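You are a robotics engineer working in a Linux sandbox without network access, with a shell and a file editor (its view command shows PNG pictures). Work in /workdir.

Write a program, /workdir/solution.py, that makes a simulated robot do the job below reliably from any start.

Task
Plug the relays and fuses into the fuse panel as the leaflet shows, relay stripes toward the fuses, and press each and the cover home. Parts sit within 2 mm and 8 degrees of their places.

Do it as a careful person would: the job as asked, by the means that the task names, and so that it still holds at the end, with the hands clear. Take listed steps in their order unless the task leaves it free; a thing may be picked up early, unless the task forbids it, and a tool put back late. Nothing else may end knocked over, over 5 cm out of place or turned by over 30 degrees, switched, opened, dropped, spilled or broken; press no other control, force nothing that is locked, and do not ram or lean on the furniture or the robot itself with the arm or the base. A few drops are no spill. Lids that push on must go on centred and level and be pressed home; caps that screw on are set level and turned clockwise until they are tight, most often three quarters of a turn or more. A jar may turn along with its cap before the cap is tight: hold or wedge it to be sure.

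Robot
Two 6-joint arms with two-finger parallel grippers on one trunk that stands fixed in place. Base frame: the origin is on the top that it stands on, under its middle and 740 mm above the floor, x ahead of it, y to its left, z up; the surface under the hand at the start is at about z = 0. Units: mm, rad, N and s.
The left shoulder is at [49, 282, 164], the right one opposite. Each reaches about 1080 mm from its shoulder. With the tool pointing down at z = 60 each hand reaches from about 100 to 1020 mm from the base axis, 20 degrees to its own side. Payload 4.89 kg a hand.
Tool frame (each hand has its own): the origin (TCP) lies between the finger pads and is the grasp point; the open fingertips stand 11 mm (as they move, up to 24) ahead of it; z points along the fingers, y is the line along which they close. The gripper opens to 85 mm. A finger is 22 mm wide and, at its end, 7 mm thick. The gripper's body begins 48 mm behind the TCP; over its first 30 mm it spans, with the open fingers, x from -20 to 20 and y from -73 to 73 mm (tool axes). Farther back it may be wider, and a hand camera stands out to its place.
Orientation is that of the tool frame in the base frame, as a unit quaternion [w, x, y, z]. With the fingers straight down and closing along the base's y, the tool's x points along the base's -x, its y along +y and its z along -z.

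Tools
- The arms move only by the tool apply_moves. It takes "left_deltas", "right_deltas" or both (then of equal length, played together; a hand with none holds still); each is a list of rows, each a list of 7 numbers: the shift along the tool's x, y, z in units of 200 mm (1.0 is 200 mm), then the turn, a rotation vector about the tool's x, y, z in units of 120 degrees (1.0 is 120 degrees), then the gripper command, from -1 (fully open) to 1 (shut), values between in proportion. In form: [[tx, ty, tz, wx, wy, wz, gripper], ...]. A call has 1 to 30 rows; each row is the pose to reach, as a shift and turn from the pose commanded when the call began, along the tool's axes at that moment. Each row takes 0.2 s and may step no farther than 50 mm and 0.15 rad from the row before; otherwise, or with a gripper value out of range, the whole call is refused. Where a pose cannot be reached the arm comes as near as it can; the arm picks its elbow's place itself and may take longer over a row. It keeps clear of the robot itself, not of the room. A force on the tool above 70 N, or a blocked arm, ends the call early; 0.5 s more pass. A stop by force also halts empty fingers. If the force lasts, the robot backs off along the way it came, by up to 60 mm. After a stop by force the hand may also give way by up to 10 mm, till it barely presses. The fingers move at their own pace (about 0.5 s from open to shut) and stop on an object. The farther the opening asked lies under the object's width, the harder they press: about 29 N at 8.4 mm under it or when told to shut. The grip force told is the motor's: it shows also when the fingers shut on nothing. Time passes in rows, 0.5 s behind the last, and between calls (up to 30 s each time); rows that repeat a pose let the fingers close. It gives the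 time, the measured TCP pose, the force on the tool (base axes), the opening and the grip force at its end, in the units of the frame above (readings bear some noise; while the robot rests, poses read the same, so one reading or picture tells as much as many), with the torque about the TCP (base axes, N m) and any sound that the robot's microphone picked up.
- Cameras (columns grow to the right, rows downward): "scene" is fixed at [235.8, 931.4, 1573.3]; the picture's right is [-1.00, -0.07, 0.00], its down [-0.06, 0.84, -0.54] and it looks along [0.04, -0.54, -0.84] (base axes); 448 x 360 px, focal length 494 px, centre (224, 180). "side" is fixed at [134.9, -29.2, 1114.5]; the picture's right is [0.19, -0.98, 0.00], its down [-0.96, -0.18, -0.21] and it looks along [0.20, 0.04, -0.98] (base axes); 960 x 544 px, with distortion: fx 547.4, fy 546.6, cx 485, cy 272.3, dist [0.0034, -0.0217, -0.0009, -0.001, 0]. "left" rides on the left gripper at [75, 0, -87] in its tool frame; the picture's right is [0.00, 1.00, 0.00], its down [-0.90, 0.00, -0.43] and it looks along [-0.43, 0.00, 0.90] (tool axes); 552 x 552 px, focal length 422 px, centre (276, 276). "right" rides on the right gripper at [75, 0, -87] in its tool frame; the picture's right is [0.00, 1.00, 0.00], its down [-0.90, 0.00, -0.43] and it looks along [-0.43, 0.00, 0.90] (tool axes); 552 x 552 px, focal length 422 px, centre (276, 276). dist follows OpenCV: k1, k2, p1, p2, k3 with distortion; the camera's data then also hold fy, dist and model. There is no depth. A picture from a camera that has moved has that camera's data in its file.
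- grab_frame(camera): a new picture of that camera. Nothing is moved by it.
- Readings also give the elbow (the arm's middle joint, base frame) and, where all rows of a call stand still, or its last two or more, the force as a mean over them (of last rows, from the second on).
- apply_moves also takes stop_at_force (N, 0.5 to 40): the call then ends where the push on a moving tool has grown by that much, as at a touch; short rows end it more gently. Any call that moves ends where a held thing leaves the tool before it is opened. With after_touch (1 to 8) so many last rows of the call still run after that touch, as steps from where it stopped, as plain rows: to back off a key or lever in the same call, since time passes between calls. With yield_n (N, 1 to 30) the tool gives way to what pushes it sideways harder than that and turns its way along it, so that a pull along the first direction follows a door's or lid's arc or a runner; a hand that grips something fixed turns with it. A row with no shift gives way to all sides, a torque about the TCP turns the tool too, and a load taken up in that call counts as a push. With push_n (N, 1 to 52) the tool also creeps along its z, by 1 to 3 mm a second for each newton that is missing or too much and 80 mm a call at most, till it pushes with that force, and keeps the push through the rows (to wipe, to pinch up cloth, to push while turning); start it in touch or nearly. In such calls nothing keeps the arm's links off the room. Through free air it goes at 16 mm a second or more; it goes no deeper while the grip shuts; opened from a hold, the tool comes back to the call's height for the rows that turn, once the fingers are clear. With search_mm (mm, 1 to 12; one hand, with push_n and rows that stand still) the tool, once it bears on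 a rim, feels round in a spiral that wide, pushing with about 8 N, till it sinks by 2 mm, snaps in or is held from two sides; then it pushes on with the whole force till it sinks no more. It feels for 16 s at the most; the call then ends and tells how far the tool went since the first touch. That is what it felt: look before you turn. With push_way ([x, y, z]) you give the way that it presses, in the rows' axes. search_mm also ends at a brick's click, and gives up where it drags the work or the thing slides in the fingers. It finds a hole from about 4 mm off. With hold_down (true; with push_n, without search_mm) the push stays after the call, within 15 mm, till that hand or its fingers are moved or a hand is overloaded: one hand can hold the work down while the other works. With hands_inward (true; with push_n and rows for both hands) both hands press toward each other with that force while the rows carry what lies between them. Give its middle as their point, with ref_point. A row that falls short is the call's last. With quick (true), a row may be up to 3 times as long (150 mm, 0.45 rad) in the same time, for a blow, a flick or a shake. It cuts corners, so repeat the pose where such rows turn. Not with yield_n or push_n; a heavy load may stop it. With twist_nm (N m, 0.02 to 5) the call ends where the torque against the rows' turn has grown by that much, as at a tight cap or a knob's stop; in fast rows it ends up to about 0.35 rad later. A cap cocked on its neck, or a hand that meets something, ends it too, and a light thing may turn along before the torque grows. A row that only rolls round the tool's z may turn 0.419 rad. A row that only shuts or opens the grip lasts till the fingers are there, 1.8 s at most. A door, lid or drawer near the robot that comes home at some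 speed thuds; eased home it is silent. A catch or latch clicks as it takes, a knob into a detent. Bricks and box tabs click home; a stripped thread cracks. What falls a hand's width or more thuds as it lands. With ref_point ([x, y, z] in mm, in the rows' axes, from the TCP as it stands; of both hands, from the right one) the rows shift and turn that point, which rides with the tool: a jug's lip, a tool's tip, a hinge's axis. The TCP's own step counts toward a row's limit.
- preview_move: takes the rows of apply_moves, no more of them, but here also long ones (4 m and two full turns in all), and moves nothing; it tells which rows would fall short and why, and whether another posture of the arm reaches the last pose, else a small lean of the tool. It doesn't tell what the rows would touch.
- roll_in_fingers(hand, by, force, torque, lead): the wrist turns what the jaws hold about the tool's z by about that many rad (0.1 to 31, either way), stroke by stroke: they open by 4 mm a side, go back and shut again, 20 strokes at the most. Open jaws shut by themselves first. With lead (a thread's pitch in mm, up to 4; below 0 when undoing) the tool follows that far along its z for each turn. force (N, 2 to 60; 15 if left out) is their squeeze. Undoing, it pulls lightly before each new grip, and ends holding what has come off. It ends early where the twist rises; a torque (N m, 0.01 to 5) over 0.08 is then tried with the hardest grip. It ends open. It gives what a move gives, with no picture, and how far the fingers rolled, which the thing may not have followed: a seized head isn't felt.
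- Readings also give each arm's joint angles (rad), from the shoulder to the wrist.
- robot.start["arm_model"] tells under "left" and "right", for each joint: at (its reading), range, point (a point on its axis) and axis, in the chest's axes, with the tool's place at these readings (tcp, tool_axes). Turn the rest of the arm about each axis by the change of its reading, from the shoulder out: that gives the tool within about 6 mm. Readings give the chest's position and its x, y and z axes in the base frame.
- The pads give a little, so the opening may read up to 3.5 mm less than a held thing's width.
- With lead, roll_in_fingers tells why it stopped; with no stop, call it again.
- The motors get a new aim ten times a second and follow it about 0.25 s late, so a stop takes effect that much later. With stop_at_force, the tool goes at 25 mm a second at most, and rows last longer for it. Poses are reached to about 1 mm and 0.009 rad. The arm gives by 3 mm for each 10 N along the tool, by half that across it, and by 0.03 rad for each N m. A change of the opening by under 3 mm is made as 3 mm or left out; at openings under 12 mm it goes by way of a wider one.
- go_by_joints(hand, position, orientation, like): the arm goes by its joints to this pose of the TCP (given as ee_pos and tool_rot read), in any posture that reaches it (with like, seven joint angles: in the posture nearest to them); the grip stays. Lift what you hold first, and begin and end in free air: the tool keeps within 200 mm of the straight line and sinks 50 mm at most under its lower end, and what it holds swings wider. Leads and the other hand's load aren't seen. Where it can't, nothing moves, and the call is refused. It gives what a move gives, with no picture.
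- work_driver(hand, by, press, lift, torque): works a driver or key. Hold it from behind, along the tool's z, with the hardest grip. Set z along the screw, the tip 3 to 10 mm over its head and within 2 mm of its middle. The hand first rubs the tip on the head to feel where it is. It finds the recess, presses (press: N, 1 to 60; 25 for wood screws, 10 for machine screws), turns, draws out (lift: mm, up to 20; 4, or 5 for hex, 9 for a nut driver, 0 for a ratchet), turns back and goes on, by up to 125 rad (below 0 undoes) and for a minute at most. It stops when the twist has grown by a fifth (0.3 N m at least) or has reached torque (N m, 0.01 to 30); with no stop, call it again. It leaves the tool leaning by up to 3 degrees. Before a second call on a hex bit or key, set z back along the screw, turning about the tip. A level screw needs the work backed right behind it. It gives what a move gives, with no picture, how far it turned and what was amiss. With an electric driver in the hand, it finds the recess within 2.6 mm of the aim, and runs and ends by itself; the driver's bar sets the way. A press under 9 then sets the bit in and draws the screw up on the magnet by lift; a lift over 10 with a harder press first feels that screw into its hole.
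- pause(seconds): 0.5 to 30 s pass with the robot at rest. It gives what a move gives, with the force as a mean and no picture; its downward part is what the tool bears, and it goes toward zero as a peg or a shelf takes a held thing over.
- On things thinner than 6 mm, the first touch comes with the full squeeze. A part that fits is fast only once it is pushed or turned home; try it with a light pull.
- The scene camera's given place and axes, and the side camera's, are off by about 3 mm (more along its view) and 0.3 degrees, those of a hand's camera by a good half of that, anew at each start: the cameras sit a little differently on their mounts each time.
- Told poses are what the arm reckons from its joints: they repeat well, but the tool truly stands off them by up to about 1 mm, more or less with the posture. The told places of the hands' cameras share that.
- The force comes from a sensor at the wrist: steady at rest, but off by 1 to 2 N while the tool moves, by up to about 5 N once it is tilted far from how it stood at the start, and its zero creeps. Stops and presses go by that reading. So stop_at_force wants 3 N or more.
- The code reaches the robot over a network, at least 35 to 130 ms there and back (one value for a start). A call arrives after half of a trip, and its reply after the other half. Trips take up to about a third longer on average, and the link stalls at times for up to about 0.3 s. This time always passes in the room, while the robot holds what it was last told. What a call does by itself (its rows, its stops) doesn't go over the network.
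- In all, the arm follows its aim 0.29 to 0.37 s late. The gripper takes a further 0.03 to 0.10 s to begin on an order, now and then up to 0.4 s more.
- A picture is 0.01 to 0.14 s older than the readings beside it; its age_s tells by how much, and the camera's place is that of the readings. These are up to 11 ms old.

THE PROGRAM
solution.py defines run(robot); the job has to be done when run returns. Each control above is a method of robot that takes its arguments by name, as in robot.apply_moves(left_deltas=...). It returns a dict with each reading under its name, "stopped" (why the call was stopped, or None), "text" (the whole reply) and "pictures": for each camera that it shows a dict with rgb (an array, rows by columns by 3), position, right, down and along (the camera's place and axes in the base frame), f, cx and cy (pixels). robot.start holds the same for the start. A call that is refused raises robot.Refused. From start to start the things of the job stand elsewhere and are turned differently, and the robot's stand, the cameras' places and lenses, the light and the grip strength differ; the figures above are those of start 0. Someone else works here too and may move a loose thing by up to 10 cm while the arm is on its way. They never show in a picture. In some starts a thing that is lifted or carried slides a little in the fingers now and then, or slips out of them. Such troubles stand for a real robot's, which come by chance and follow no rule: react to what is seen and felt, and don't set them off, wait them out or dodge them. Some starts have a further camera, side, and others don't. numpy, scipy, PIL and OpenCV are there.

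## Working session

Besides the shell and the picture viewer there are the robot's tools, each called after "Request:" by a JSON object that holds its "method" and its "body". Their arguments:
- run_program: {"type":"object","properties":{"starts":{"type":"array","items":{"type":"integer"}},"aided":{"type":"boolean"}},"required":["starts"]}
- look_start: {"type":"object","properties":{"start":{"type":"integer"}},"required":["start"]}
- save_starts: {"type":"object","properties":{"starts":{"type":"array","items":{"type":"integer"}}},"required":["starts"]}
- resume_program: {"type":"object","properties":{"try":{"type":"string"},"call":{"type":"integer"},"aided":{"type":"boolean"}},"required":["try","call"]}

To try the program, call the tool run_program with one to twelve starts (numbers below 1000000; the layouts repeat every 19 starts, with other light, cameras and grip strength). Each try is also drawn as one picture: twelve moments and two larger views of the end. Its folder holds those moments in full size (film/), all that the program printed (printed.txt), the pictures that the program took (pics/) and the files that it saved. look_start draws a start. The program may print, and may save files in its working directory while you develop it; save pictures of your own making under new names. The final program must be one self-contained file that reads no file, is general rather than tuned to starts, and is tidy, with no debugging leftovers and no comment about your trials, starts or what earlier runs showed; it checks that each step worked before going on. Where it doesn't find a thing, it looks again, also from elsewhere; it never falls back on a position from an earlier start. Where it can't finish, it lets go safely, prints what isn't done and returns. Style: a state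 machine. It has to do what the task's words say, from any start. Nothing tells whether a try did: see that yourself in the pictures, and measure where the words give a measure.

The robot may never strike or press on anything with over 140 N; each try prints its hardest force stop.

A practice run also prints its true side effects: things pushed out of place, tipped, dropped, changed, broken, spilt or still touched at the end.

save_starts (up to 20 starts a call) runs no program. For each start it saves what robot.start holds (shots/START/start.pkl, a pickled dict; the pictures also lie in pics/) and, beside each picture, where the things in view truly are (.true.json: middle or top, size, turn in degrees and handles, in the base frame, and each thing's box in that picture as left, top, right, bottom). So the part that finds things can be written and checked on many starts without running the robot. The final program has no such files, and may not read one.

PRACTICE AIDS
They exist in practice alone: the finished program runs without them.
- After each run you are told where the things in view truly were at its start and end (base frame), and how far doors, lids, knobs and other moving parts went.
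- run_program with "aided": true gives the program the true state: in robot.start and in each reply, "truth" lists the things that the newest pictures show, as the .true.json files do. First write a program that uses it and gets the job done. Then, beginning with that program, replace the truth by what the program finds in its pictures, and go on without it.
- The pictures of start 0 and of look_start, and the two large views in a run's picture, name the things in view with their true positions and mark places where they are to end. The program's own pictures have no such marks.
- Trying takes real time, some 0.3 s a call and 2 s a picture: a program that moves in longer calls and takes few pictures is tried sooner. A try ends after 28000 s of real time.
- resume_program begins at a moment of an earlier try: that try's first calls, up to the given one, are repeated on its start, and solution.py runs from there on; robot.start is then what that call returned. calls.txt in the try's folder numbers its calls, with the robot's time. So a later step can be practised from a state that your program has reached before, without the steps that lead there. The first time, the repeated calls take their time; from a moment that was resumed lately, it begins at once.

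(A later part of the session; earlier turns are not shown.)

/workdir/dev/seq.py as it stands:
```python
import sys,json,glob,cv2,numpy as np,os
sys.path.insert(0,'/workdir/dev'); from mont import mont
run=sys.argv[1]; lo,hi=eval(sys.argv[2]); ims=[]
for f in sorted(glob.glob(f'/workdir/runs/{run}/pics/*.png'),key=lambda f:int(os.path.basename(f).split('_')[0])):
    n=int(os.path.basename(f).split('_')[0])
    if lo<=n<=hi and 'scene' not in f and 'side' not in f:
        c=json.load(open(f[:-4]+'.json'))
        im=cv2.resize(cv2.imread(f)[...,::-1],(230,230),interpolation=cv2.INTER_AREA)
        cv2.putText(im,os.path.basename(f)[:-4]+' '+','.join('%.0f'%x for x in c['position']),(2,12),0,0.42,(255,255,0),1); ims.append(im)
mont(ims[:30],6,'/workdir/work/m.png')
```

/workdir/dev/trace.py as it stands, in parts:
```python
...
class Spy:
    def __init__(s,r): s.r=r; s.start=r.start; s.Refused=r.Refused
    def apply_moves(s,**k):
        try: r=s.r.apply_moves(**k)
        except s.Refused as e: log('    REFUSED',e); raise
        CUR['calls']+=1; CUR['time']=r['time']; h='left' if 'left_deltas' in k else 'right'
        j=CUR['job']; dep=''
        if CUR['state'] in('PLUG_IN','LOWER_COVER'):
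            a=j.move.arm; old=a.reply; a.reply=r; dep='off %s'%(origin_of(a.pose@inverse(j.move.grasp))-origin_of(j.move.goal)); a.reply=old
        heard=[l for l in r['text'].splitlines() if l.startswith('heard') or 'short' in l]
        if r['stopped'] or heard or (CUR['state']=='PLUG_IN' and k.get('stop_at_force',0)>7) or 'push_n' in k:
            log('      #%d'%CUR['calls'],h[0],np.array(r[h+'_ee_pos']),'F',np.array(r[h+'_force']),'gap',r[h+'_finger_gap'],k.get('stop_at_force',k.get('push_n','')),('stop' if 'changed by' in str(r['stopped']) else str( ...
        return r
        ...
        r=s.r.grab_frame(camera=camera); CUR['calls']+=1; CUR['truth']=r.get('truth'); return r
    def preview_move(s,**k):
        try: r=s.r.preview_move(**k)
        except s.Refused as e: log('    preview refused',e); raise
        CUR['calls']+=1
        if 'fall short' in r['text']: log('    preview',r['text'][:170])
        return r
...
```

View /workdir/work/m.png

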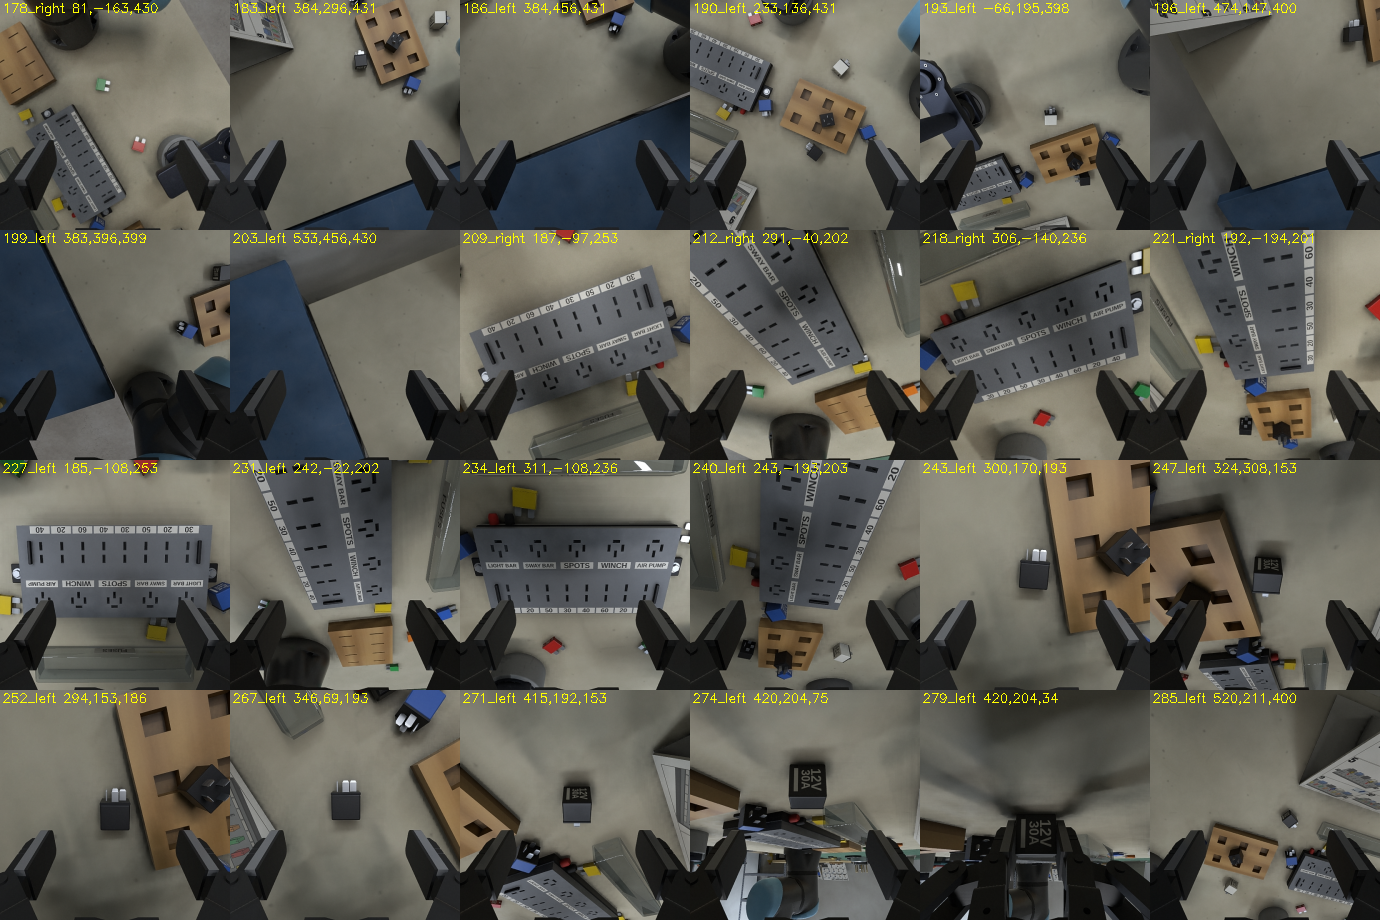

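```bash
cd /workdir && cat src/h_plan.py src/i_rig.py
```

```text
# --------------------------------------------------------------------------------------
# Planning how to take, carry and drag things
# --------------------------------------------------------------------------------------

HOVER = 40.0
LET_GO_HEIGHT = 4.0
SELF_MARGINS = (55.0, 30.0, 12.0)
SOCKET_ROOM = {"fuse": 0.3, "relay": 1.5, "cover": 1.5}
STEEPEST_LEAN = 66 * DEG


@dataclass
class Grip:
    """A way to close the jaws on a thing: along the x of one of these sides, which are frames in the thing's."""
    sides: np.ndarray
    width: float
    zone: np.ndarray  # Points (across, up) on a side that the pads should cover.
    full: int  # So many of them make a full grip.
    attitudes: list  # In these the thing may be laid down to be taken anew.
    setbacks: tuple = (0, 2, 4, 8, 12, 16)  # By so much the fingertips may stay behind their deepest place.
    slack: float = 0.0  # By so much the width is uncertain.
    dip: float = 0.0  # By so much the fingers go deeper than is safe, to graze the support.


def lying(kind, rolls):
    tilt, height = LYING[kind]
    return [(tilt @ turn(Z, roll * DEG), height) for roll in rolls]


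# The grips for plugging in. A fuse is held by the ends of its lip.
GRIPS = {
    "fuse": Grip(turn(Z, [0]), 29.1, grid(np.linspace(-4, 4, 7), (-0.5, -1.5, -2.5, -6, -10)), 35,
                 lying("fuse", [0, 180])),
    "relay": Grip(turn(Z, [0, 90 * DEG]), 28.0, grid(np.linspace(-12, 12, 7), (-2, -5, -9, -13, -17, -22)), 42,
                  lying("relay", [0, 90, 180, 270]) + [ON_ITS_PINS]),
    "cover": Grip(turn(Z, [0]), 42.0, grid([*range(-88, -15, 8), -9, -3, 3, 9, *range(16, 89, 8)], range(5, 26, 5)), 40,
                  lying("cover", [0])),
}
# A fuse that has fallen among the parts on the panel is taken from any two sides if it lies flat, or by its faces.
OTHER_FUSE_GRIPS = [
    Grip(shift(-11 * Z) @ turn(Y, np.arange(0, 180, 15) * DEG), 34.0, grid((-0.7, 0, 0.7), (-8, -4, 4, 8)), 30,
         lying("fuse", [0, 180]), setbacks=(0,), slack=14.0, dip=1.8),
    Grip(turn(Z, [90 * DEG]), 8.4, grid(np.linspace(-13, 13, 9), np.linspace(-21, -1, 7)), 30, STANDING["fuse"],
         setbacks=(0, 4, 8, 12, 16, 18, 20, 21, 22)),
]


@dataclass
class Move:
    """Takes a thing with the tool at grasp, in the thing's frame, and brings it to the goal."""
    arm: Arm
    grip: Grip
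    grasp: np.ndarray
    opening: float
    goal: np.ndarray
    merit: float = 0.0
    plugs_in: bool = False


def finger_height(tools, gap):
    return placed(tools, finger_points(gap))[..., 2].min(axis=-1)


def hand_height(tools):
    spheres = hand_spheres(WIDE_OPEN)
    return (placed(tools, spheres[:, :3])[..., 2] - spheres[:, 3]).min(axis=-1)


def upright_enough(tools):
    return -tools[..., 2, 2] > math.cos(STEEPEST_LEAN)


def grasps_of(kind, grip, rests):
    """Tool poses in a thing's frame, and how well the pads cover its grip zone at each.

    Each rest is a pose of the thing and the height that the fingers must stay above there.
    """
    zone, width, tip = np.c_[np.zeros(len(grip.zone)), grip.zone], grip.width, fingertip(grip.width)
    reach = np.abs(zone[:, 1]).max() / 2 + 6
    side, lean, flip, across = grid(range(len(grip.sides)), range(0, 360, 5), (0, 180),
                                    np.linspace(-reach, reach, 11)).T
    sides = grip.sides[side.astype(int)]
    grasps = (sides @ shift(zone.mean(axis=0)) @ turn(X, lean * DEG) @ frame(Y, -Z) @ turn(Z, flip * DEG)
              @ shift(across[:, None] * X + (12 - tip) * Z))
    usable = np.all([upright_enough(pose @ grasps) for pose, _ in rests], axis=0)
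    grasps, sides = grasps[usable], sides[usable]
    back = np.zeros(len(grasps))
    for pose, floor in rests:
        tools = pose @ grasps
        back = np.maximum(back, (floor - finger_height(tools, width)) / -tools[:, 2, 2])
    hand, holds = hand_spheres(width), []
    grasps = (grasps @ shift(-np.add.outer(grip.setbacks, back)[..., None] * Z)).reshape(-1, 4, 4)
    for batch, held in zip(batches(grasps), batches(np.tile(sides, (len(grip.setbacks), 1, 1)))):
        clear = (SHAPES[kind][0].distance(placed(batch, hand[:, :3])) > hand[:, 3]).all(axis=-1)
        pads = placed(inverse(batch) @ held, zone)
        covered = ramp(PAD_HALF_WIDTH - np.abs(pads[..., 0]), -1, 1) * ramp(tip - pads[..., 2], -1, 1)
        holds.append(clear * covered.sum(axis=-1) / grip.full)
    return grasps, np.concatenate(holds)


def varied(grasps, merits, count):
    """The numbers of the best grasps, no two of them of nearly the same attitude."""
    chosen, merits = [], merits.copy()
    while len(chosen) < count and (merits > 0).any():
        chosen.append(merits.argmax())
        merits[apart(grasps[chosen[-1]], grasps)[1] < 0.25] = -1
    return chosen


class Planner:
    """Finds ways to handle one thing among the others."""

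    def __init__(self, thing, grip, others, homes, rooms, failures):
        self.thing, self.others, self.homes, self.rooms, self.failures = thing, others, homes, rooms, failures
        self.kind, self.grip, self.last_grip, self.arms = thing.kind, grip, GRIPS[thing.kind], list(rooms)
        self.panel = next(other for other in others if other.kind == "panel")
        up = np.abs(thing.pose[2])
        self.on_edge = {"fuse": up[1] < 0.3, "relay": False, "cover": up[0] > 0.8}[self.kind]
        self.rest = (thing.pose, floor_under(thing.centre, others) + 1.5)
        # After each failure with a part the fingers are given more room at their sides.
        self.caution = 0 if self.kind == "cover" else min(1.5 * len(failures), 4)

    def spare(self, arm, tools, opening, width=None):
        """The room that is left when the hand comes straight down to each pose, and shuts there on that width."""
        room, shut = self.rooms[arm], finger_points(width - 6) if width else None
        spare = room.clearance(arm.chain, tools, opening, shut, on_table=True)
        for height in (HOVER, 12):
            free = spare > 0
            spare[free] = np.minimum(spare[free], room.clearance(arm.chain, raised(tools[free], height), opening, shut))
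        for failed_arm, failed in self.failures:
            if failed_arm is arm and len(tools):
                distance, angle = apart(failed, tools)
                spare[(distance < 20) & (angle < 0.2)] = -1
        return spare

    def picks(self, arm, pose, grasps, holds):
        """The merit of each grasp, below zero where it can't be taken, and the opening for it."""
        tools = pose @ grasps
        merits, openings = np.full(len(tools), -1.0), np.zeros(len(tools))
        for play, bonus in ((16, 0.15), (9, 0.0)):
            opening = self.grip.width + self.grip.slack + play
            spare = self.spare(arm, raised(tools, self.caution), opening, self.grip.width)
            for height, batch in itertools.product((10, 20), batches(np.flatnonzero(spare > 0))):
                fingers = placed(raised(tools[batch], height), finger_points(opening))
                spare[batch[SHAPES[self.kind][0].moved(pose).distance(fingers).min(axis=-1) < 2]] = -1
            merit = np.where(spare > 1 + self.caution, holds + bonus + np.minimum(spare, 7) / 20, -1)
            openings[merit > merits], merits = opening, np.maximum(merit, merits)
        return merits, openings

    def plug_grasps(self, arm, rest, home):
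        """The grasps of a resting thing with which an arm can also plug it in."""
        home, width = raised(home, LET_GO_HEIGHT), self.last_grip.width
        grasps, holds = grasps_of(self.kind, self.last_grip, [rest, (home, PANEL_TOP + LET_GO_HEIGHT + 1)])
        grasps, holds = grasps[holds > 0.4], holds[holds > 0.4]
        spare = self.spare(arm, home @ grasps, width + 9, width)
        usable = spare > SOCKET_ROOM[self.kind]
        if self.rooms[arm].self_margin == SELF_MARGINS[-1]:
            # As a last resort the fingers may brush a neighbour's sides.
            usable = self.spare(arm, home @ grasps, width + 9) > 1.5
        steepness = -np.maximum((home @ grasps)[:, 2, 2], (rest[0] @ grasps)[:, 2, 2])
        merits = holds + np.clip(spare, 0, 7) / 15 + 0.3 * ramp(spare, 0.3, 2.3) + 0.8 * steepness
        return grasps[usable], merits[usable]

    def direct(self):
        """The best move that takes the thing straight to one of its homes, or None."""
        moves = []
        for (rank, arm), home in itertools.product(enumerate(self.arms), self.homes[:2 * self.thing.facing_known]):
            grasps, holds = self.plug_grasps(arm, self.rest, home)
            merits, openings = self.picks(arm, self.thing.pose, grasps, holds)
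            if (merits > 0).any():
                best = merits.argmax()
                merit = merits[best] - 0.05 * rank
                moves.append(Move(arm, self.grip, grasps[best], openings[best], home, merit, plugs_in=True))
        return max(moves, key=lambda move: move.merit, default=None)

    def free_places(self):
        """Places on the table with room around them, the handiest first."""
        places = grid(np.arange(90, 640, 30), np.arange(-540, 541, 30), [8])
        room = np.min([box.distance(places) for other in self.others for box in other.boxes()], axis=0)
        inside = -TABLE.moved(self.panel.pose).distance(places - 100 * Z)
        cost = length(places - self.panel.centre) + 0.5 * length(places - self.thing.centre) - 2 * np.minimum(room, 80)
        return places[np.argsort(cost)][((room > 45) & (inside > 80))[np.argsort(cost)]]

    def final_grasps(self, attitude):
        """A few arms and grasps that would plug the thing in from this attitude."""
        found, pose = [], at_rest(self.kind, attitude, 0, 0, 0)
        for arm, home in itertools.product(self.arms, self.homes):
            grasps, holds = self.plug_grasps(arm, (pose, 1.5), home)
            found += [(arm, grasps[index]) for index in varied(grasps, holds * (hand_height(pose @ grasps) > 12), 4)]
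        return found

    def handy_picks(self, arm, rests):
        """A few good moves of different attitude that only take the thing up."""
        grasps, holds = grasps_of(self.kind, self.grip, rests)
        grasps, holds = grasps[holds > 0.25], holds[holds > 0.25]
        merits, openings = self.picks(arm, rests[0][0], grasps, holds - 0.5 * (1 + (rests[0][0] @ grasps)[:, 2, 2]))
        return [Move(arm, self.grip, grasps[index] @ shift(self.grip.dip * Z), openings[index], None, merits[index])
                for index in varied(grasps, merits, 6)]

    def fetch(self):
        """A move that lays the thing down where it can be taken for plugging in, or None."""
        places, width = self.free_places(), self.last_grip.width
        # A cover that lies open side up is turned over in two moves, by way of its end.
        attitudes = COVER_ON_END if self.kind == "cover" and self.thing.pose[2, 2] < -0.5 else self.grip.attitudes
        for attitude in sorted(attitudes, key=lambda attitude: -attitude[0][2, :3] @ self.thing.pose[2, :3]):
            rests = [self.rest, (at_rest(self.kind, attitude, 0, 0, 0), 1.5)]
            moves = sorted((move for arm in self.arms for move in self.handy_picks(arm, rests)),
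                           key=lambda move: -move.merit)
            # A fuse that is stood on its edge will be tipped over before it is plugged in.
            last = LYING["fuse"] if attitudes is STANDING["fuse"] else attitude
            finals = self.final_grasps(last) if moves else []
            for first in range(0, len(places) if finals else 0, 40):
                x, y, yaw = np.array([(*place[:2], yaw * DEG) for place in places[first:first + 40]
                                      for yaw in range(0, 360, 30)]).T
                ready, usable = at_rest(self.kind, last, x, y, yaw), np.zeros(len(x), bool)
                for arm, grasp in finals:
                    usable[~usable] = self.spare(arm, ready[~usable] @ grasp, width + 16, width) > 9
                goals = at_rest(self.kind, attitude, x, y, yaw)[usable]
                for move in moves:
                    tools = raised(goals @ move.grasp, self.grip.dip)
                    free = goals[self.spare(move.arm, tools, self.grip.width + 16, self.grip.width) > 6]
                    if len(free):
                        # The hand should not have to swing far with its load.
                        joints = move.arm.chain.solve(np.array([self.thing.pose, *free]) @ move.grasp)[0]
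                        move.goal = free[np.argmin(np.abs(joints[1:] - joints[0]).sum(axis=-1)
                                                   + np.linspace(0, 2, len(free)))]
                        return move
        return None

    def slides(self):
        """Shifts over the table that meet nothing, those that leave most room beside the thing first."""
        thing = self.thing
        boxes = POST + [box for other in self.others for box in other.boxes()]
        bearing, distance = grid(np.arange(0, 360, 10) * DEG, (20, 35, 60, 100, 160)).T
        slides = distance[:, None] * turn(Z, bearing)[:, :3, 0]

        def gaps(points):
            return np.min([box.distance(points).min(axis=-1) for box in boxes], axis=0)

        points = placed(thing.pose, outline_points(self.kind)[::2])
        if self.kind == "fuse" and not thing.facing_known:
            points = np.vstack([points, 2 * thing.centre - points])
        passing = gaps(points + np.linspace(0, 1, 15)[:, None, None, None] * slides[:, None])
        rubbing = np.maximum(np.minimum(passing[0], 2) - passing.min(axis=0), 0)
        across = thing.pose[:3, :2].T[np.abs(thing.pose[2, :2]).argmin()]
        beside = placed(upright(*thing.centre[:2], heading(across), thing.centre[2]), grid((-26, 26), (-11, 11), [0]))
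        inward = length(thing.centre - self.panel.centre) - length(thing.centre + slides - self.panel.centre)
        merits = (np.minimum(gaps(beside + slides[:, None]), 18) + 0.3 * np.minimum(passing[-1], 20)
                  + 0.05 * inward - 0.05 * distance - 8 * rubbing)
        merits[TABLE.moved(self.panel.pose).distance((thing.centre + slides) * (1, 1, 0) - 100 * Z) > -50] = -np.inf
        if self.on_edge:
            # What stands on an edge is to be tipped over.
            thinnest = thing.pose[:3, SHAPES[self.kind][0].half.argmin()]
            merits[(np.abs(unit(slides) @ thinnest) < 0.7) | (distance > 60)] -= 20
        if thing.centre[2] > PANEL_TOP:
            # Fingers that slip off it must not get far among the parts on the panel.
            merits[distance > 35] -= 30
        chosen = []
        while len(chosen) < 10 and merits.max() > (-15 if len(chosen) > 1 else -29):
            chosen.append(slides[merits.argmax()])
            merits[length(slides - chosen[-1]) < 0.4 * length(chosen[-1])] = -np.inf
        return chosen

    def drag(self):
        """A move that slides the thing under the shut fingertips, if it can to where it can be taken; or None."""
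        thing = self.thing
        if (self.rooms[self.arms[0]].self_margin > SELF_MARGINS[-1] and not self.on_edge
                and any(self.handy_picks(arm, [self.rest]) for arm in self.arms)):
            return None
        top = thing.centre + (60 - min(entry_depth(box, thing.centre + 60 * Z, -Z) for box in thing.boxes())) * Z
        lean, bearing, spin = grid((0, 18, 36, 52), range(0, 360, 30), range(0, 360, 45)).T * DEG
        tools = turn(Z, bearing) @ turn(Y, lean) @ turn(Z, spin - bearing) @ FINGERS_DOWN
        tips = placed(tools, finger_points(0))
        lowest = np.exp(tips[..., 2].min(axis=-1, keepdims=True) - tips[..., 2])[..., None]
        tools = shift(top - np.sum(tips * lowest, axis=1) / lowest.sum(axis=1)) @ tools
        starts = {arm: self.spare(arm, raised(tools, 2), 0) for arm in self.arms}
        moves = []
        for slide, arm in itertools.product(self.slides(), self.arms):
            spare = starts[arm].copy()
            for share in (1, 0.66, 0.33):
                free = spare > 1
                spare[free] = np.minimum(spare[free], self.spare(arm, shift(share * slide + 2 * Z) @ tools[free], 0))
            steps = shift(np.linspace(0, 1, 2 + int(length(slide) / 6))[:, None] * slide + 2 * Z)
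            ranking = np.argsort(20 * lean - np.minimum(spare, 6))
            best = next((index for index in ranking[spare[ranking] > 1][:12]
                         if self.spare(arm, steps @ tools[index], 0).min() > 1), None)
            if best is not None:
                # A cover on its side tips only when it is pressed at its leading edge.
                lead = shift(17 * unit(slide) * (self.on_edge and self.kind == "cover"))
                move = Move(arm, self.grip, inverse(thing.pose) @ lead @ tools[best], 0.0, shift(slide) @ thing.pose)
                rest = (shift(0.9 * slide) @ thing.pose, self.rest[1])
                if any(self.handy_picks(taker, [rest]) for taker in self.arms):
                    return move
                moves.append(move)
        return min(moves, key=lambda move: length(origin_of(move.goal) - self.panel.centre), default=None)


# --------------------------------------------------------------------------------------
# Both arms among the things on the table
# --------------------------------------------------------------------------------------

# What is kept clear of until the table has been seen, and the layer that no route enters.
UNKNOWN_TABLE = [Box.spanning((400, -350, 0), (900, 400, 275)), Box.spanning((-100, -700, 0), (900, 700, 50))]
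UNKNOWN_WALL = Box.spanning((640, -2000, 0), (1200, 2000, 2000))
LOW_LAYER = Box.spanning((-2000, -2000, 0), (2000, 2000, 30))
NEXT_TABLES = [Box.spanning((x, side * 1160 - 500, -PANEL_TOP), (600, side * 1160 + 500, top))
               for side in (-1, 1) for x, top in ((-600, 50), (170, 280))]


class Rig:
    """Moves the arms about without touching anything, and takes pictures."""

    def __init__(self, robot):
        self.robot = robot
        self.arms = [Arm(robot, "left"), Arm(robot, "right")]
        self.things, self.keep_out = [], list(UNKNOWN_TABLE)
        self.table_colours = {}

    def other(self, arm):
        return self.arms[1 - self.arms.index(arm)]

    def room(self, arm, margin, things=None, postures=PARKINGS):
        other = self.other(arm)
        boxes = [box for thing in (self.things if things is None else things) for box in thing.boxes()]
        return Room(self.keep_out + boxes,
                    [np.vstack([other.chain.foot(), other.chain.whole(q, WIDE_OPEN)]) for q in postures], margin)

    def route(self, arm, goal, posture, margin, load=None):
        room = self.room(arm, margin, postures=[posture])
        room.boxes.append(LOW_LAYER)
        return room.route(arm.chain, arm.aim, goal, max(arm.opening, arm.gap), load)

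    def park(self, arm, parkings=PARKINGS):
        for margin, q in itertools.product(SELF_MARGINS, parkings):
            path = self.route(arm, arm.chain.tool(q), self.other(arm).joints, margin)
            if path is not None and (arm.can_follow(path) or margin == SELF_MARGINS[-1]):
                arm.opening = WIDE_OPEN if arm.gap > 60 else arm.opening
                if arm.follow(path):
                    return True
        return False

    def go(self, arm, goal, load=None, then=()):
        """Brings the tool to a pose from which it can go on to these, with the other arm out of its way."""
        other = self.other(arm)
        self.arms = [arm, other]
        parkings = sorted(PARKINGS, key=lambda q: length(q - other.joints))
        for margin, q in itertools.product(SELF_MARGINS, parkings):
            path = self.route(arm, goal, q, margin, load)
            if (path is not None and (length(q - other.joints) < 0.1 or self.park(other, [q]))
                    and arm.can_follow(path, then)):
                return arm.follow(path)
        return False

    def shoot(self, arm):
        """A shot of a hand's camera, and where the robot was when it was taken."""
        other = self.other(arm)
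        spheres = np.vstack([arm.chain.foot(), other.chain.foot(), other.chain.whole(other.joints, other.gap),
                             *arm.chain.spheres(arm.joints, arm.gap)[:2]])
        return self.robot.grab_frame(camera=arm.name)["pictures"][arm.name], arm.gap, spheres

    def picture(self, arm, hidden_by, exposure=None):
        shot, gap, spheres = exposure or self.shoot(arm)
        picture = Picture(shot, self.table_colours[arm.name], arm.camera_error, gap, spheres)
        picture.hide(hidden_by)
        return picture

    def sight(self, arm, tools, points, things):
        """For each tool pose, which of the points its camera would see."""
        cameras = tools @ CAMERA_ON_TOOL
        own = np.concatenate(arm.chain.spheres(arm.chain.solve(tools)[0], WIDE_OPEN)[:3], axis=-2)
        fixed = np.vstack([arm.chain.foot(), self.other(arm).chain.foot()])
        seen = in_frame(cameras, points)
        for row, eye, spheres in zip(seen, origin_of(cameras), own):
            row &= ~blocked(eye, points, np.vstack([spheres, fixed]))
            for box in POST + [box for thing in things for box in thing.boxes()]:
                row &= entry_depth(box, eye, points - eye) > 1
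        return seen

    def open_views(self, arm, tools, margin):
        room = self.room(arm, margin)
        room.boxes.append(LOW_LAYER)
        return tools[room.clearance(arm.chain, tools, WIDE_OPEN) > 8]

    def look(self, target, direction, distance, hidden_by, earlier=(), arms=None):
        """A picture of a point from about that direction and distance, unlike the earlier ones; or None."""
        tools = np.concatenate([view_poses(target, distance + more, np.array([8, 24, 40, 54]) * DEG,
                                           np.arange(0, 360, 20) * DEG) for more in (0, 70)])
        near = [thing for thing in hidden_by if min(box.distance(target) for box in thing.boxes()) < 150]
        points = target + grid((-12, 0, 12), (-12, 0, 12), [4])
        offers = []
        for margin, (rank, arm) in itertools.product(SELF_MARGINS[:2], enumerate(arms or self.arms)):
            views = self.open_views(arm, tools, margin)
            if len(views):
                rays = origin_of(views @ CAMERA_ON_TOOL) - target
                travel = np.abs(arm.chain.solve(views)[0] - arm.joints).max(axis=-1)
                merits = (3 * unit(rays) @ direction + 3 * self.sight(arm, views, points, near).mean(axis=-1)
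                          - 0.08 * travel - length(rays) / 300 - 0.1 * rank + margin / 100)
                for picture in earlier:
                    likeness = unit(rays) @ unit(picture.eye - target)
                    merits -= np.where(likeness > 0.99, np.inf, 1.5 * ramp(likeness, 0.88, 0.97))
                offers += [(merits[index], arm, views[index]) for index in np.argsort(-merits)[:3]
                           if np.isfinite(merits[index])]
        for _, arm, view in sorted(offers, key=lambda offer: -offer[0])[:4]:
            arm.opening = WIDE_OPEN
            if self.go(arm, view):
                return self.picture(arm, hidden_by)
        return None

    def scan(self, hidden_by):
        """Pictures that cover the table, each time from other places."""
        cells = grid(np.arange(-60, 720, 40), np.arange(-620, 661, 40), [10])
        worth = np.where((np.abs(cells[:, 1]) < 480) & (cells[:, 0] < 600), 1, 0.35)
        seen, exposures = np.zeros(len(cells)), []
        for arm in list(self.arms):
            arm.opening = WIDE_OPEN
            targets = grid((80, 230, 380, 530), arm.chain.side * np.array([0, 160, 320, 480]), [0])
            targets[:, :2] += RANDOM.uniform(-30, 30, 2)
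            bearings = (np.arange(8) + RANDOM.uniform()) * 45 * DEG
            views = np.concatenate([view_poses(target, 430, [0, 22 * DEG], bearings) for target in targets])
            views = self.open_views(arm, views, SELF_MARGINS[0])
            sights = self.sight(arm, views, cells, []) & (arm.chain.side * cells[:, 1] > -60)
            for _ in range(7):
                gains = sights @ (worth * 0.35 ** seen)
                best = np.argmax(gains / (3 + np.abs(arm.chain.solve(views)[0] - arm.joints).max(axis=-1)))
                if self.go(arm, views[best]):
                    exposures.append((arm, self.shoot(arm)))
                    seen += sights[best]
                sights[best] = False
        for arm in self.arms:
            if arm.name not in self.table_colours:
                self.table_colours[arm.name] = table_colour([shot for by, (shot, _, _) in exposures if by is arm])
        return [self.picture(arm, hidden_by, exposure) for arm, exposure in exposures]
```

```bash
cd /workdir && python3 dev/seq.py 046_start309 0,143; sed -n 60,135p runs/046_start309/calls.txt | tr '\n' ';' | sed 's/apply_moves/a/g;s/preview_move/p/g;s/grab_frame/G/g'; cat runs/046_start309/printed.txt
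```

```text
60 109.8 s a;61 109.9 s G;62 110.2 s p;63 115.0 s a;64 115.0 s G;65 115.5 s p;66 119.9 s a;67 120.0 s p;68 125.6 s a;69 127.6 s a;70 127.7 s G;71 127.9 s p;72 133.3 s a;73 133.4 s G;74 133.6 s p;75 138.4 s a;76 138.5 s G;77 138.7 s p;78 144.3 s a;79 149.9 s a;80 154.3 s a;81 154.3 s G;82 155.1 s p;83 160.6 s a;84 166.2 s a;85 171.0 s a;86 171.1 s p;87 176.3 s a;88 176.4 s G;89 179.7 s p;90 182.2 s a;91 182.3 s G;92 183.0 s p;93 188.6 s a;94 190.3 s a;95 190.4 s p;96 196.0 s a;97 199.2 s a;98 199.3 s G;99 209.1 s p;100 214.7 s a;101 217.9 s a;102 218.0 s p;103 223.6 s a;104 223.7 s G;105 225.9 s a;106 228.0 s a;107 230.5 s a;108 234.5 s a;109 235.9 s a;110 236.1 s p;111 240.1 s a;112 240.2 s G;113 240.8 s p;114 243.8 s a;115 243.9 s G;116 248.3 s p;117 251.1 s a;118 251.2 s G;119 253.1 s a;120 254.3 s a;121 257.0 s a;122 258.6 s a;123 260.2 s a;124 261.8 s p;125 265.2 s a;126 266.6 s a;127 266.8 s p;128 270.0 s a;129 270.1 s G;130 270.2 s p;131 272.8 s a;132 272.9 s G;133 273.0 s p;134 277.4 s a;135 277.5 s G;Not done: black relay, blue relay, blue relay, white relay, yellow fuse, yellow fuse, green fuse, green fuse, orange fuse, orange fuse, red fuse, blue fuse, cover
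```

View /workdir/work/m.png

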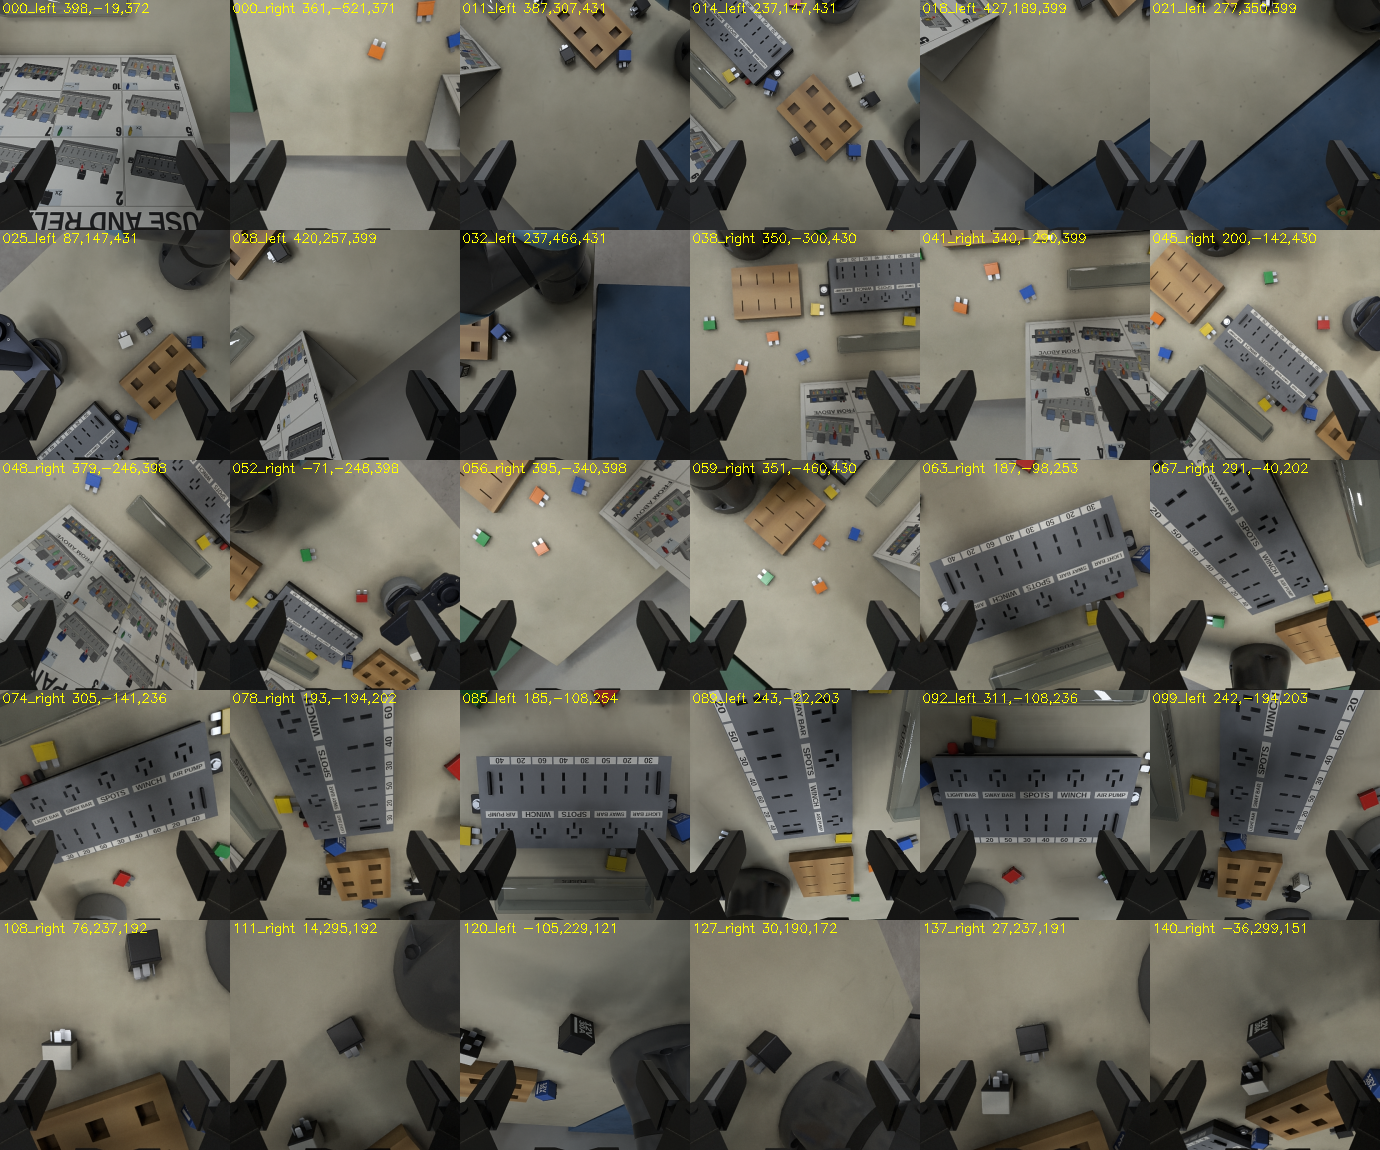

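```bash
cd /workdir && cat dev/lib.py; cat dev/oddcases.py | head -60; sed -n 365,400p runs/046_start309/calls.txt | tr '\n' ';' | sed 's/apply_moves/a/g;s/preview_move/p/g;s/grab_frame/G/g'; cat src/d_arm.py
```

```text
import glob,sys,pickle,json,time
for _f in sorted(glob.glob('/workdir/src/[a-z]_*.py')): exec(compile(open(_f).read(),_f,'exec'))
sys.path.insert(0,'/workdir/dev')
from truth import truth
from mont import mont
np.set_printoptions(precision=2,suppress=True,linewidth=200)
def start_of(s): return pickle.load(open(f'/workdir/shots/{s}/start.pkl','rb'))
exec(open('/workdir/dev/truthworld.py').read())
def dataset(s):
    f=sorted(glob.glob(f'/workdir/runs/*_start{s}/data.pkl'))[-1]
    D=pickle.load(open(f,'rb'))
    for l in D['log']: l['pic']['rgb']=cv2.imdecode(l['pic'].pop('png'),1)
    D['truth']=[t for t in D['truth'] if t['name'].split()[-1] in('fuse','relay','cover','block','leaflet')]
    return D
def scatter(sets,xr,yr,size=560):
    im=np.full((size,size,3),255,np.uint8)
    f=lambda x,y:(int((x-xr[0])/(xr[1]-xr[0])*size),int((yr[1]-y)/(yr[1]-yr[0])*size))
    st=0.1 if xr[1]-xr[0]<1.3 else 0.5
    for v in np.arange(-5,5,st):
        cv2.line(im,f(v,yr[0]),f(v,yr[1]),(225,)*3); cv2.line(im,f(xr[0],v),f(xr[1],v),(225,)*3)
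        cv2.putText(im,'%.1f'%v,(f(v,0)[0],size-4),0,0.4,(0,0,0)); cv2.putText(im,'%.1f'%v,(2,f(0,v)[1]),0,0.4,(0,0,0))
    for c,P in sets:
        for x,y in P: cv2.circle(im,f(x,y),1,c,-1)
    return im
def load(s):
    D=dataset(s); ch={h:Chain(h,D['start']) for h in('left','right')}
    col={h:table_colour([l['pic'] for l in D['log'] if l['cam']==h and l['tag']=='survey']) for h in ch}
    def pic(i):
        l=D['log'][i]; h=l['cam']; o='left' if h=='right' else 'right'
        sp=np.vstack([ch[h].foot(),ch[o].foot(),ch[o].whole(l['q'][o],l['gap'][o]),*ch[h].spheres(l['q'][h],85)[:2]])
        return Picture(l['pic'],col[h],np.zeros(6),l['gap'][h],sp)
    D['pic']=pic; return D
def draw(im,p,boxes,c=(0,255,0),k=1,off=(0,0)):
    for b in boxes:
        uv,d=p.project(b.corners()); uv=((uv-off)*k-0.5)*16
        for i,j in itertools.combinations(range(8),2):
            if np.abs(CORNERS[i]-CORNERS[j]).sum()==2 and min(d[i],d[j])>5: cv2.line(im,np.int32(uv[i]),np.int32(uv[j]),c,1,cv2.LINE_AA,4)
    return im
COLS=dict(black=(0,0,0),blue=(40,80,220),white=(150,150,170),yellow=(200,190,0),green=(0,170,0),orange=(255,130,0),red=(220,0,0))
def layout(things,title='',k=0.62):
    im=np.full((int(760*k),int(1200*k),3),255,np.uint8)
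    f=lambda P:np.int32(np.c_[(600-P[:,1])*k,(660-P[:,0])*k]*16)
    for t in things:
        for b in t.boxes():
            cv2.polylines(im,[cv2.convexHull(f(b.corners()))],True,COLS.get(t.colour,(120,90,60)),1,cv2.LINE_AA,4)
    for c,r in(((60,420),78),((60,-420),78),((0,0),46)): cv2.circle(im,f(np.array([c]))[0],int(r*k*16),(90,90,90),1,cv2.LINE_AA,4)
    cv2.putText(im,title,(4,16),0,0.6,(0,0,0)); return im
def shots(run):
    S=pickle.load(open(f'/workdir/runs/{run}/shots.pkl','rb'))
    cols={s['cam']:s['colour'] for s in S if s['colour'] is not None}
    def pic(i,hide=True):
        s=S[i]; p=dict(s['pic']); p['rgb']=cv2.imdecode(p['jpg'],1)
        P=Picture(p,cols[s['cam']],s['err'],s['gap'],s['spheres'])
        if hide: P.hide([Thing(*t) for t in s['things']])
        return P
    return S,pic
exec(open('/workdir/dev/lib.py').read())
# collects pairs of LOCATE pictures, with truth, where the part does not lie flat on the table (and a few where it does)
out=[]; seen=set()
for f in sorted(glob.glob('/workdir/runs/0*/shots.pkl')):
    run=f.split('/')[-2]
    if int(run[:3])<17: continue
    S=pickle.load(open(f,'rb')); cols={s['cam']:s['colour'] for s in S if s['colour'] is not None}
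    for i,s in enumerate(S[:-1]):
        if s['state']=='LOCATE' and S[i+1]['state']=='LOCATE' and s['truth'] and s['part'][0]!='cover' and np.allclose(s['part'][1],S[i+1]['part'][1]) and not (S[i-1]['state']=='LOCATE' and np.allclose(s['part'][1],S[i-1]['part'][1])):
            part=Thing(*s['part']); T=[t for t in s['truth'] if t['name']==part.name]
            if not T: continue
            t=min(T,key=lambda t:length(np.array(t['centre'])-part.centre))
            if length(np.array(t['centre'])-part.centre)>35 or (t['tilt']<2 and t['centre'][2] in(31,34)): continue
            flat=abs(t['tilt']-89)<4 and t['centre'][2]<(6 if part.kind=='fuse' else 16)
            key=(run,*t['centre'],t['tilt'])
            if (not flat or (i*7+len(out))%23==0) and key not in seen:
                seen.add(key); out.append(dict(run=run,i=i,S=[dict(x,colour=cols[x['cam']],truth=None) for x in S[i:i+2]],truth=t,flat=flat))
pickle.dump(out,open('work/odd.pkl','wb')); print(len(out),sum(o['flat'] for o in out))
365 742.8 s G;366 747.9 s p;367 751.2 s a;368 751.4 s G;369 758.3 s p;370 763.1 s a;371 763.2 s G;372 772.3 s p;373 776.3 s a;374 776.4 s G;375 776.5 s p;376 779.1 s a;377 779.2 s G;378 779.3 s p;379 782.1 s a;380 782.2 s G;381 782.3 s p;382 786.9 s a;383 787.0 s G;384 787.1 s p;385 789.9 s a;386 790.0 s G;387 790.1 s p;388 794.9 s a;389 795.0 s G;390 795.1 s p;391 798.5 s a;392 798.6 s G;393 798.9 s p;394 803.2 s a;395 803.4 s p;396 806.5 s a;397 806.6 s G;398 806.7 s p;399 809.9 s a;400 810.0 s G;# --------------------------------------------------------------------------------------
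# Driving one arm
# --------------------------------------------------------------------------------------

class Arm:
    """Turns tool poses into rows of apply_moves and keeps the newest readings."""

    MAX_ROWS, ROW_LENGTH, ROW_TURN = 24, 42.0, 0.125

    def __init__(self, robot, name):
        self.robot, self.name = robot, name
        self.chain = Chain(name, robot.start)
        self.reply = robot.start
        self.aim = self.pose
        self.opening = WIDE_OPEN
        self.camera_error = np.zeros(6)
        self.heard_snap = False

    @property
    def pose(self):
        w, x, y, z = self.reply[self.name + "_tool_rot"]
        return pose_of(Rotation.from_quat([x, y, z, w]).as_matrix(), self.reply[self.name + "_ee_pos"])

    @property
    def joints(self):
        return np.delete(self.reply[self.name + "_joint angles"], 2)

    @property
    def gap(self):
        return self.reply[self.name + "_finger_gap"]

    def rows(self, poses):
        steps = inverse(self.aim) @ np.array(poses)
        turns = turn_vector(steps)
        for last, vector in zip(turns, turns[1:]):
            # Past half a turn, a row has to go on the same way round as the one before.
            vector += 2 * math.pi * unit(vector) * np.round(unit(vector) @ (last - vector) / (2 * math.pi))
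        grip = np.full((len(steps), 1), 1 - 2 * self.opening / WIDE_OPEN)
        rows = np.hstack([origin_of(steps) / 200, turns / (120 * DEG), grip])
        return {self.name + "_deltas": rows.tolist()}

    def can_follow(self, path, then=()):
        """Whether the robot's own check lets the arm run along a path and on through some more poses."""
        picked = np.unique(np.linspace(0, len(path) - 1, 30 - len(then)).astype(int))
        try:
            return "would meet" not in self.robot.preview_move(**self.rows([*path[picked], *then]))["text"]
        except self.robot.Refused:
            return False

    def send(self, poses, **options):
        """One call through these poses. Tells whether it ran to its end."""
        try:
            self.reply = self.robot.apply_moves(**self.rows(poses), **options)
        except self.robot.Refused:
            return False
        self.heard_snap |= "snap" in self.reply["text"]
        ended = not self.reply["stopped"]
        distance, angle = apart(poses[-1], self.pose)
        # The commanded pose is not told: track it, and draw it toward the readings.
        trusted = ended and "push_n" not in options and distance < 1.6 and angle < 0.02
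        self.aim = between(poses[-1], self.pose, 0.3 if trusted else 1.0)
        return ended

    def follow(self, path):
        """Runs along a dense path in as few rows as the limits allow."""
        rows, last = [], self.aim
        for here, ahead in zip(path, [*path[1:], None]):
            if ahead is None:
                rows += [here, here]
                break
            distance, angle = apart(last, ahead)
            corner = apart(here, ahead)[0] < 1e-6 < apart(last, here)[0]
            if corner or distance > self.ROW_LENGTH or angle > self.ROW_TURN:
                rows += [here] * (2 if corner else 1)
                last = here
        while rows:
            batch, rows = rows[:self.MAX_ROWS - 2], rows[self.MAX_ROWS - 2:]
            if (not self.send([between(self.aim, batch[0], 0.5), *batch, batch[-1]])
                    or apart(batch[-1], self.pose)[0] > 8):
                return False
        return True

    def line(self, goal, step=25.0, rest=1, **options):
        """Goes straight to a pose nearby, in rows of about that length."""
        distance, angle = apart(self.aim, goal)
        count = min(max(1, math.ceil(max(distance / step, angle / 0.1))), self.MAX_ROWS - rest)
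        return self.send(between(self.aim, goal, [*np.arange(1, count + 1) / count] + [1] * rest), **options)

    def grip(self, opening):
        self.opening = opening
        self.send([self.aim] * 3)
```

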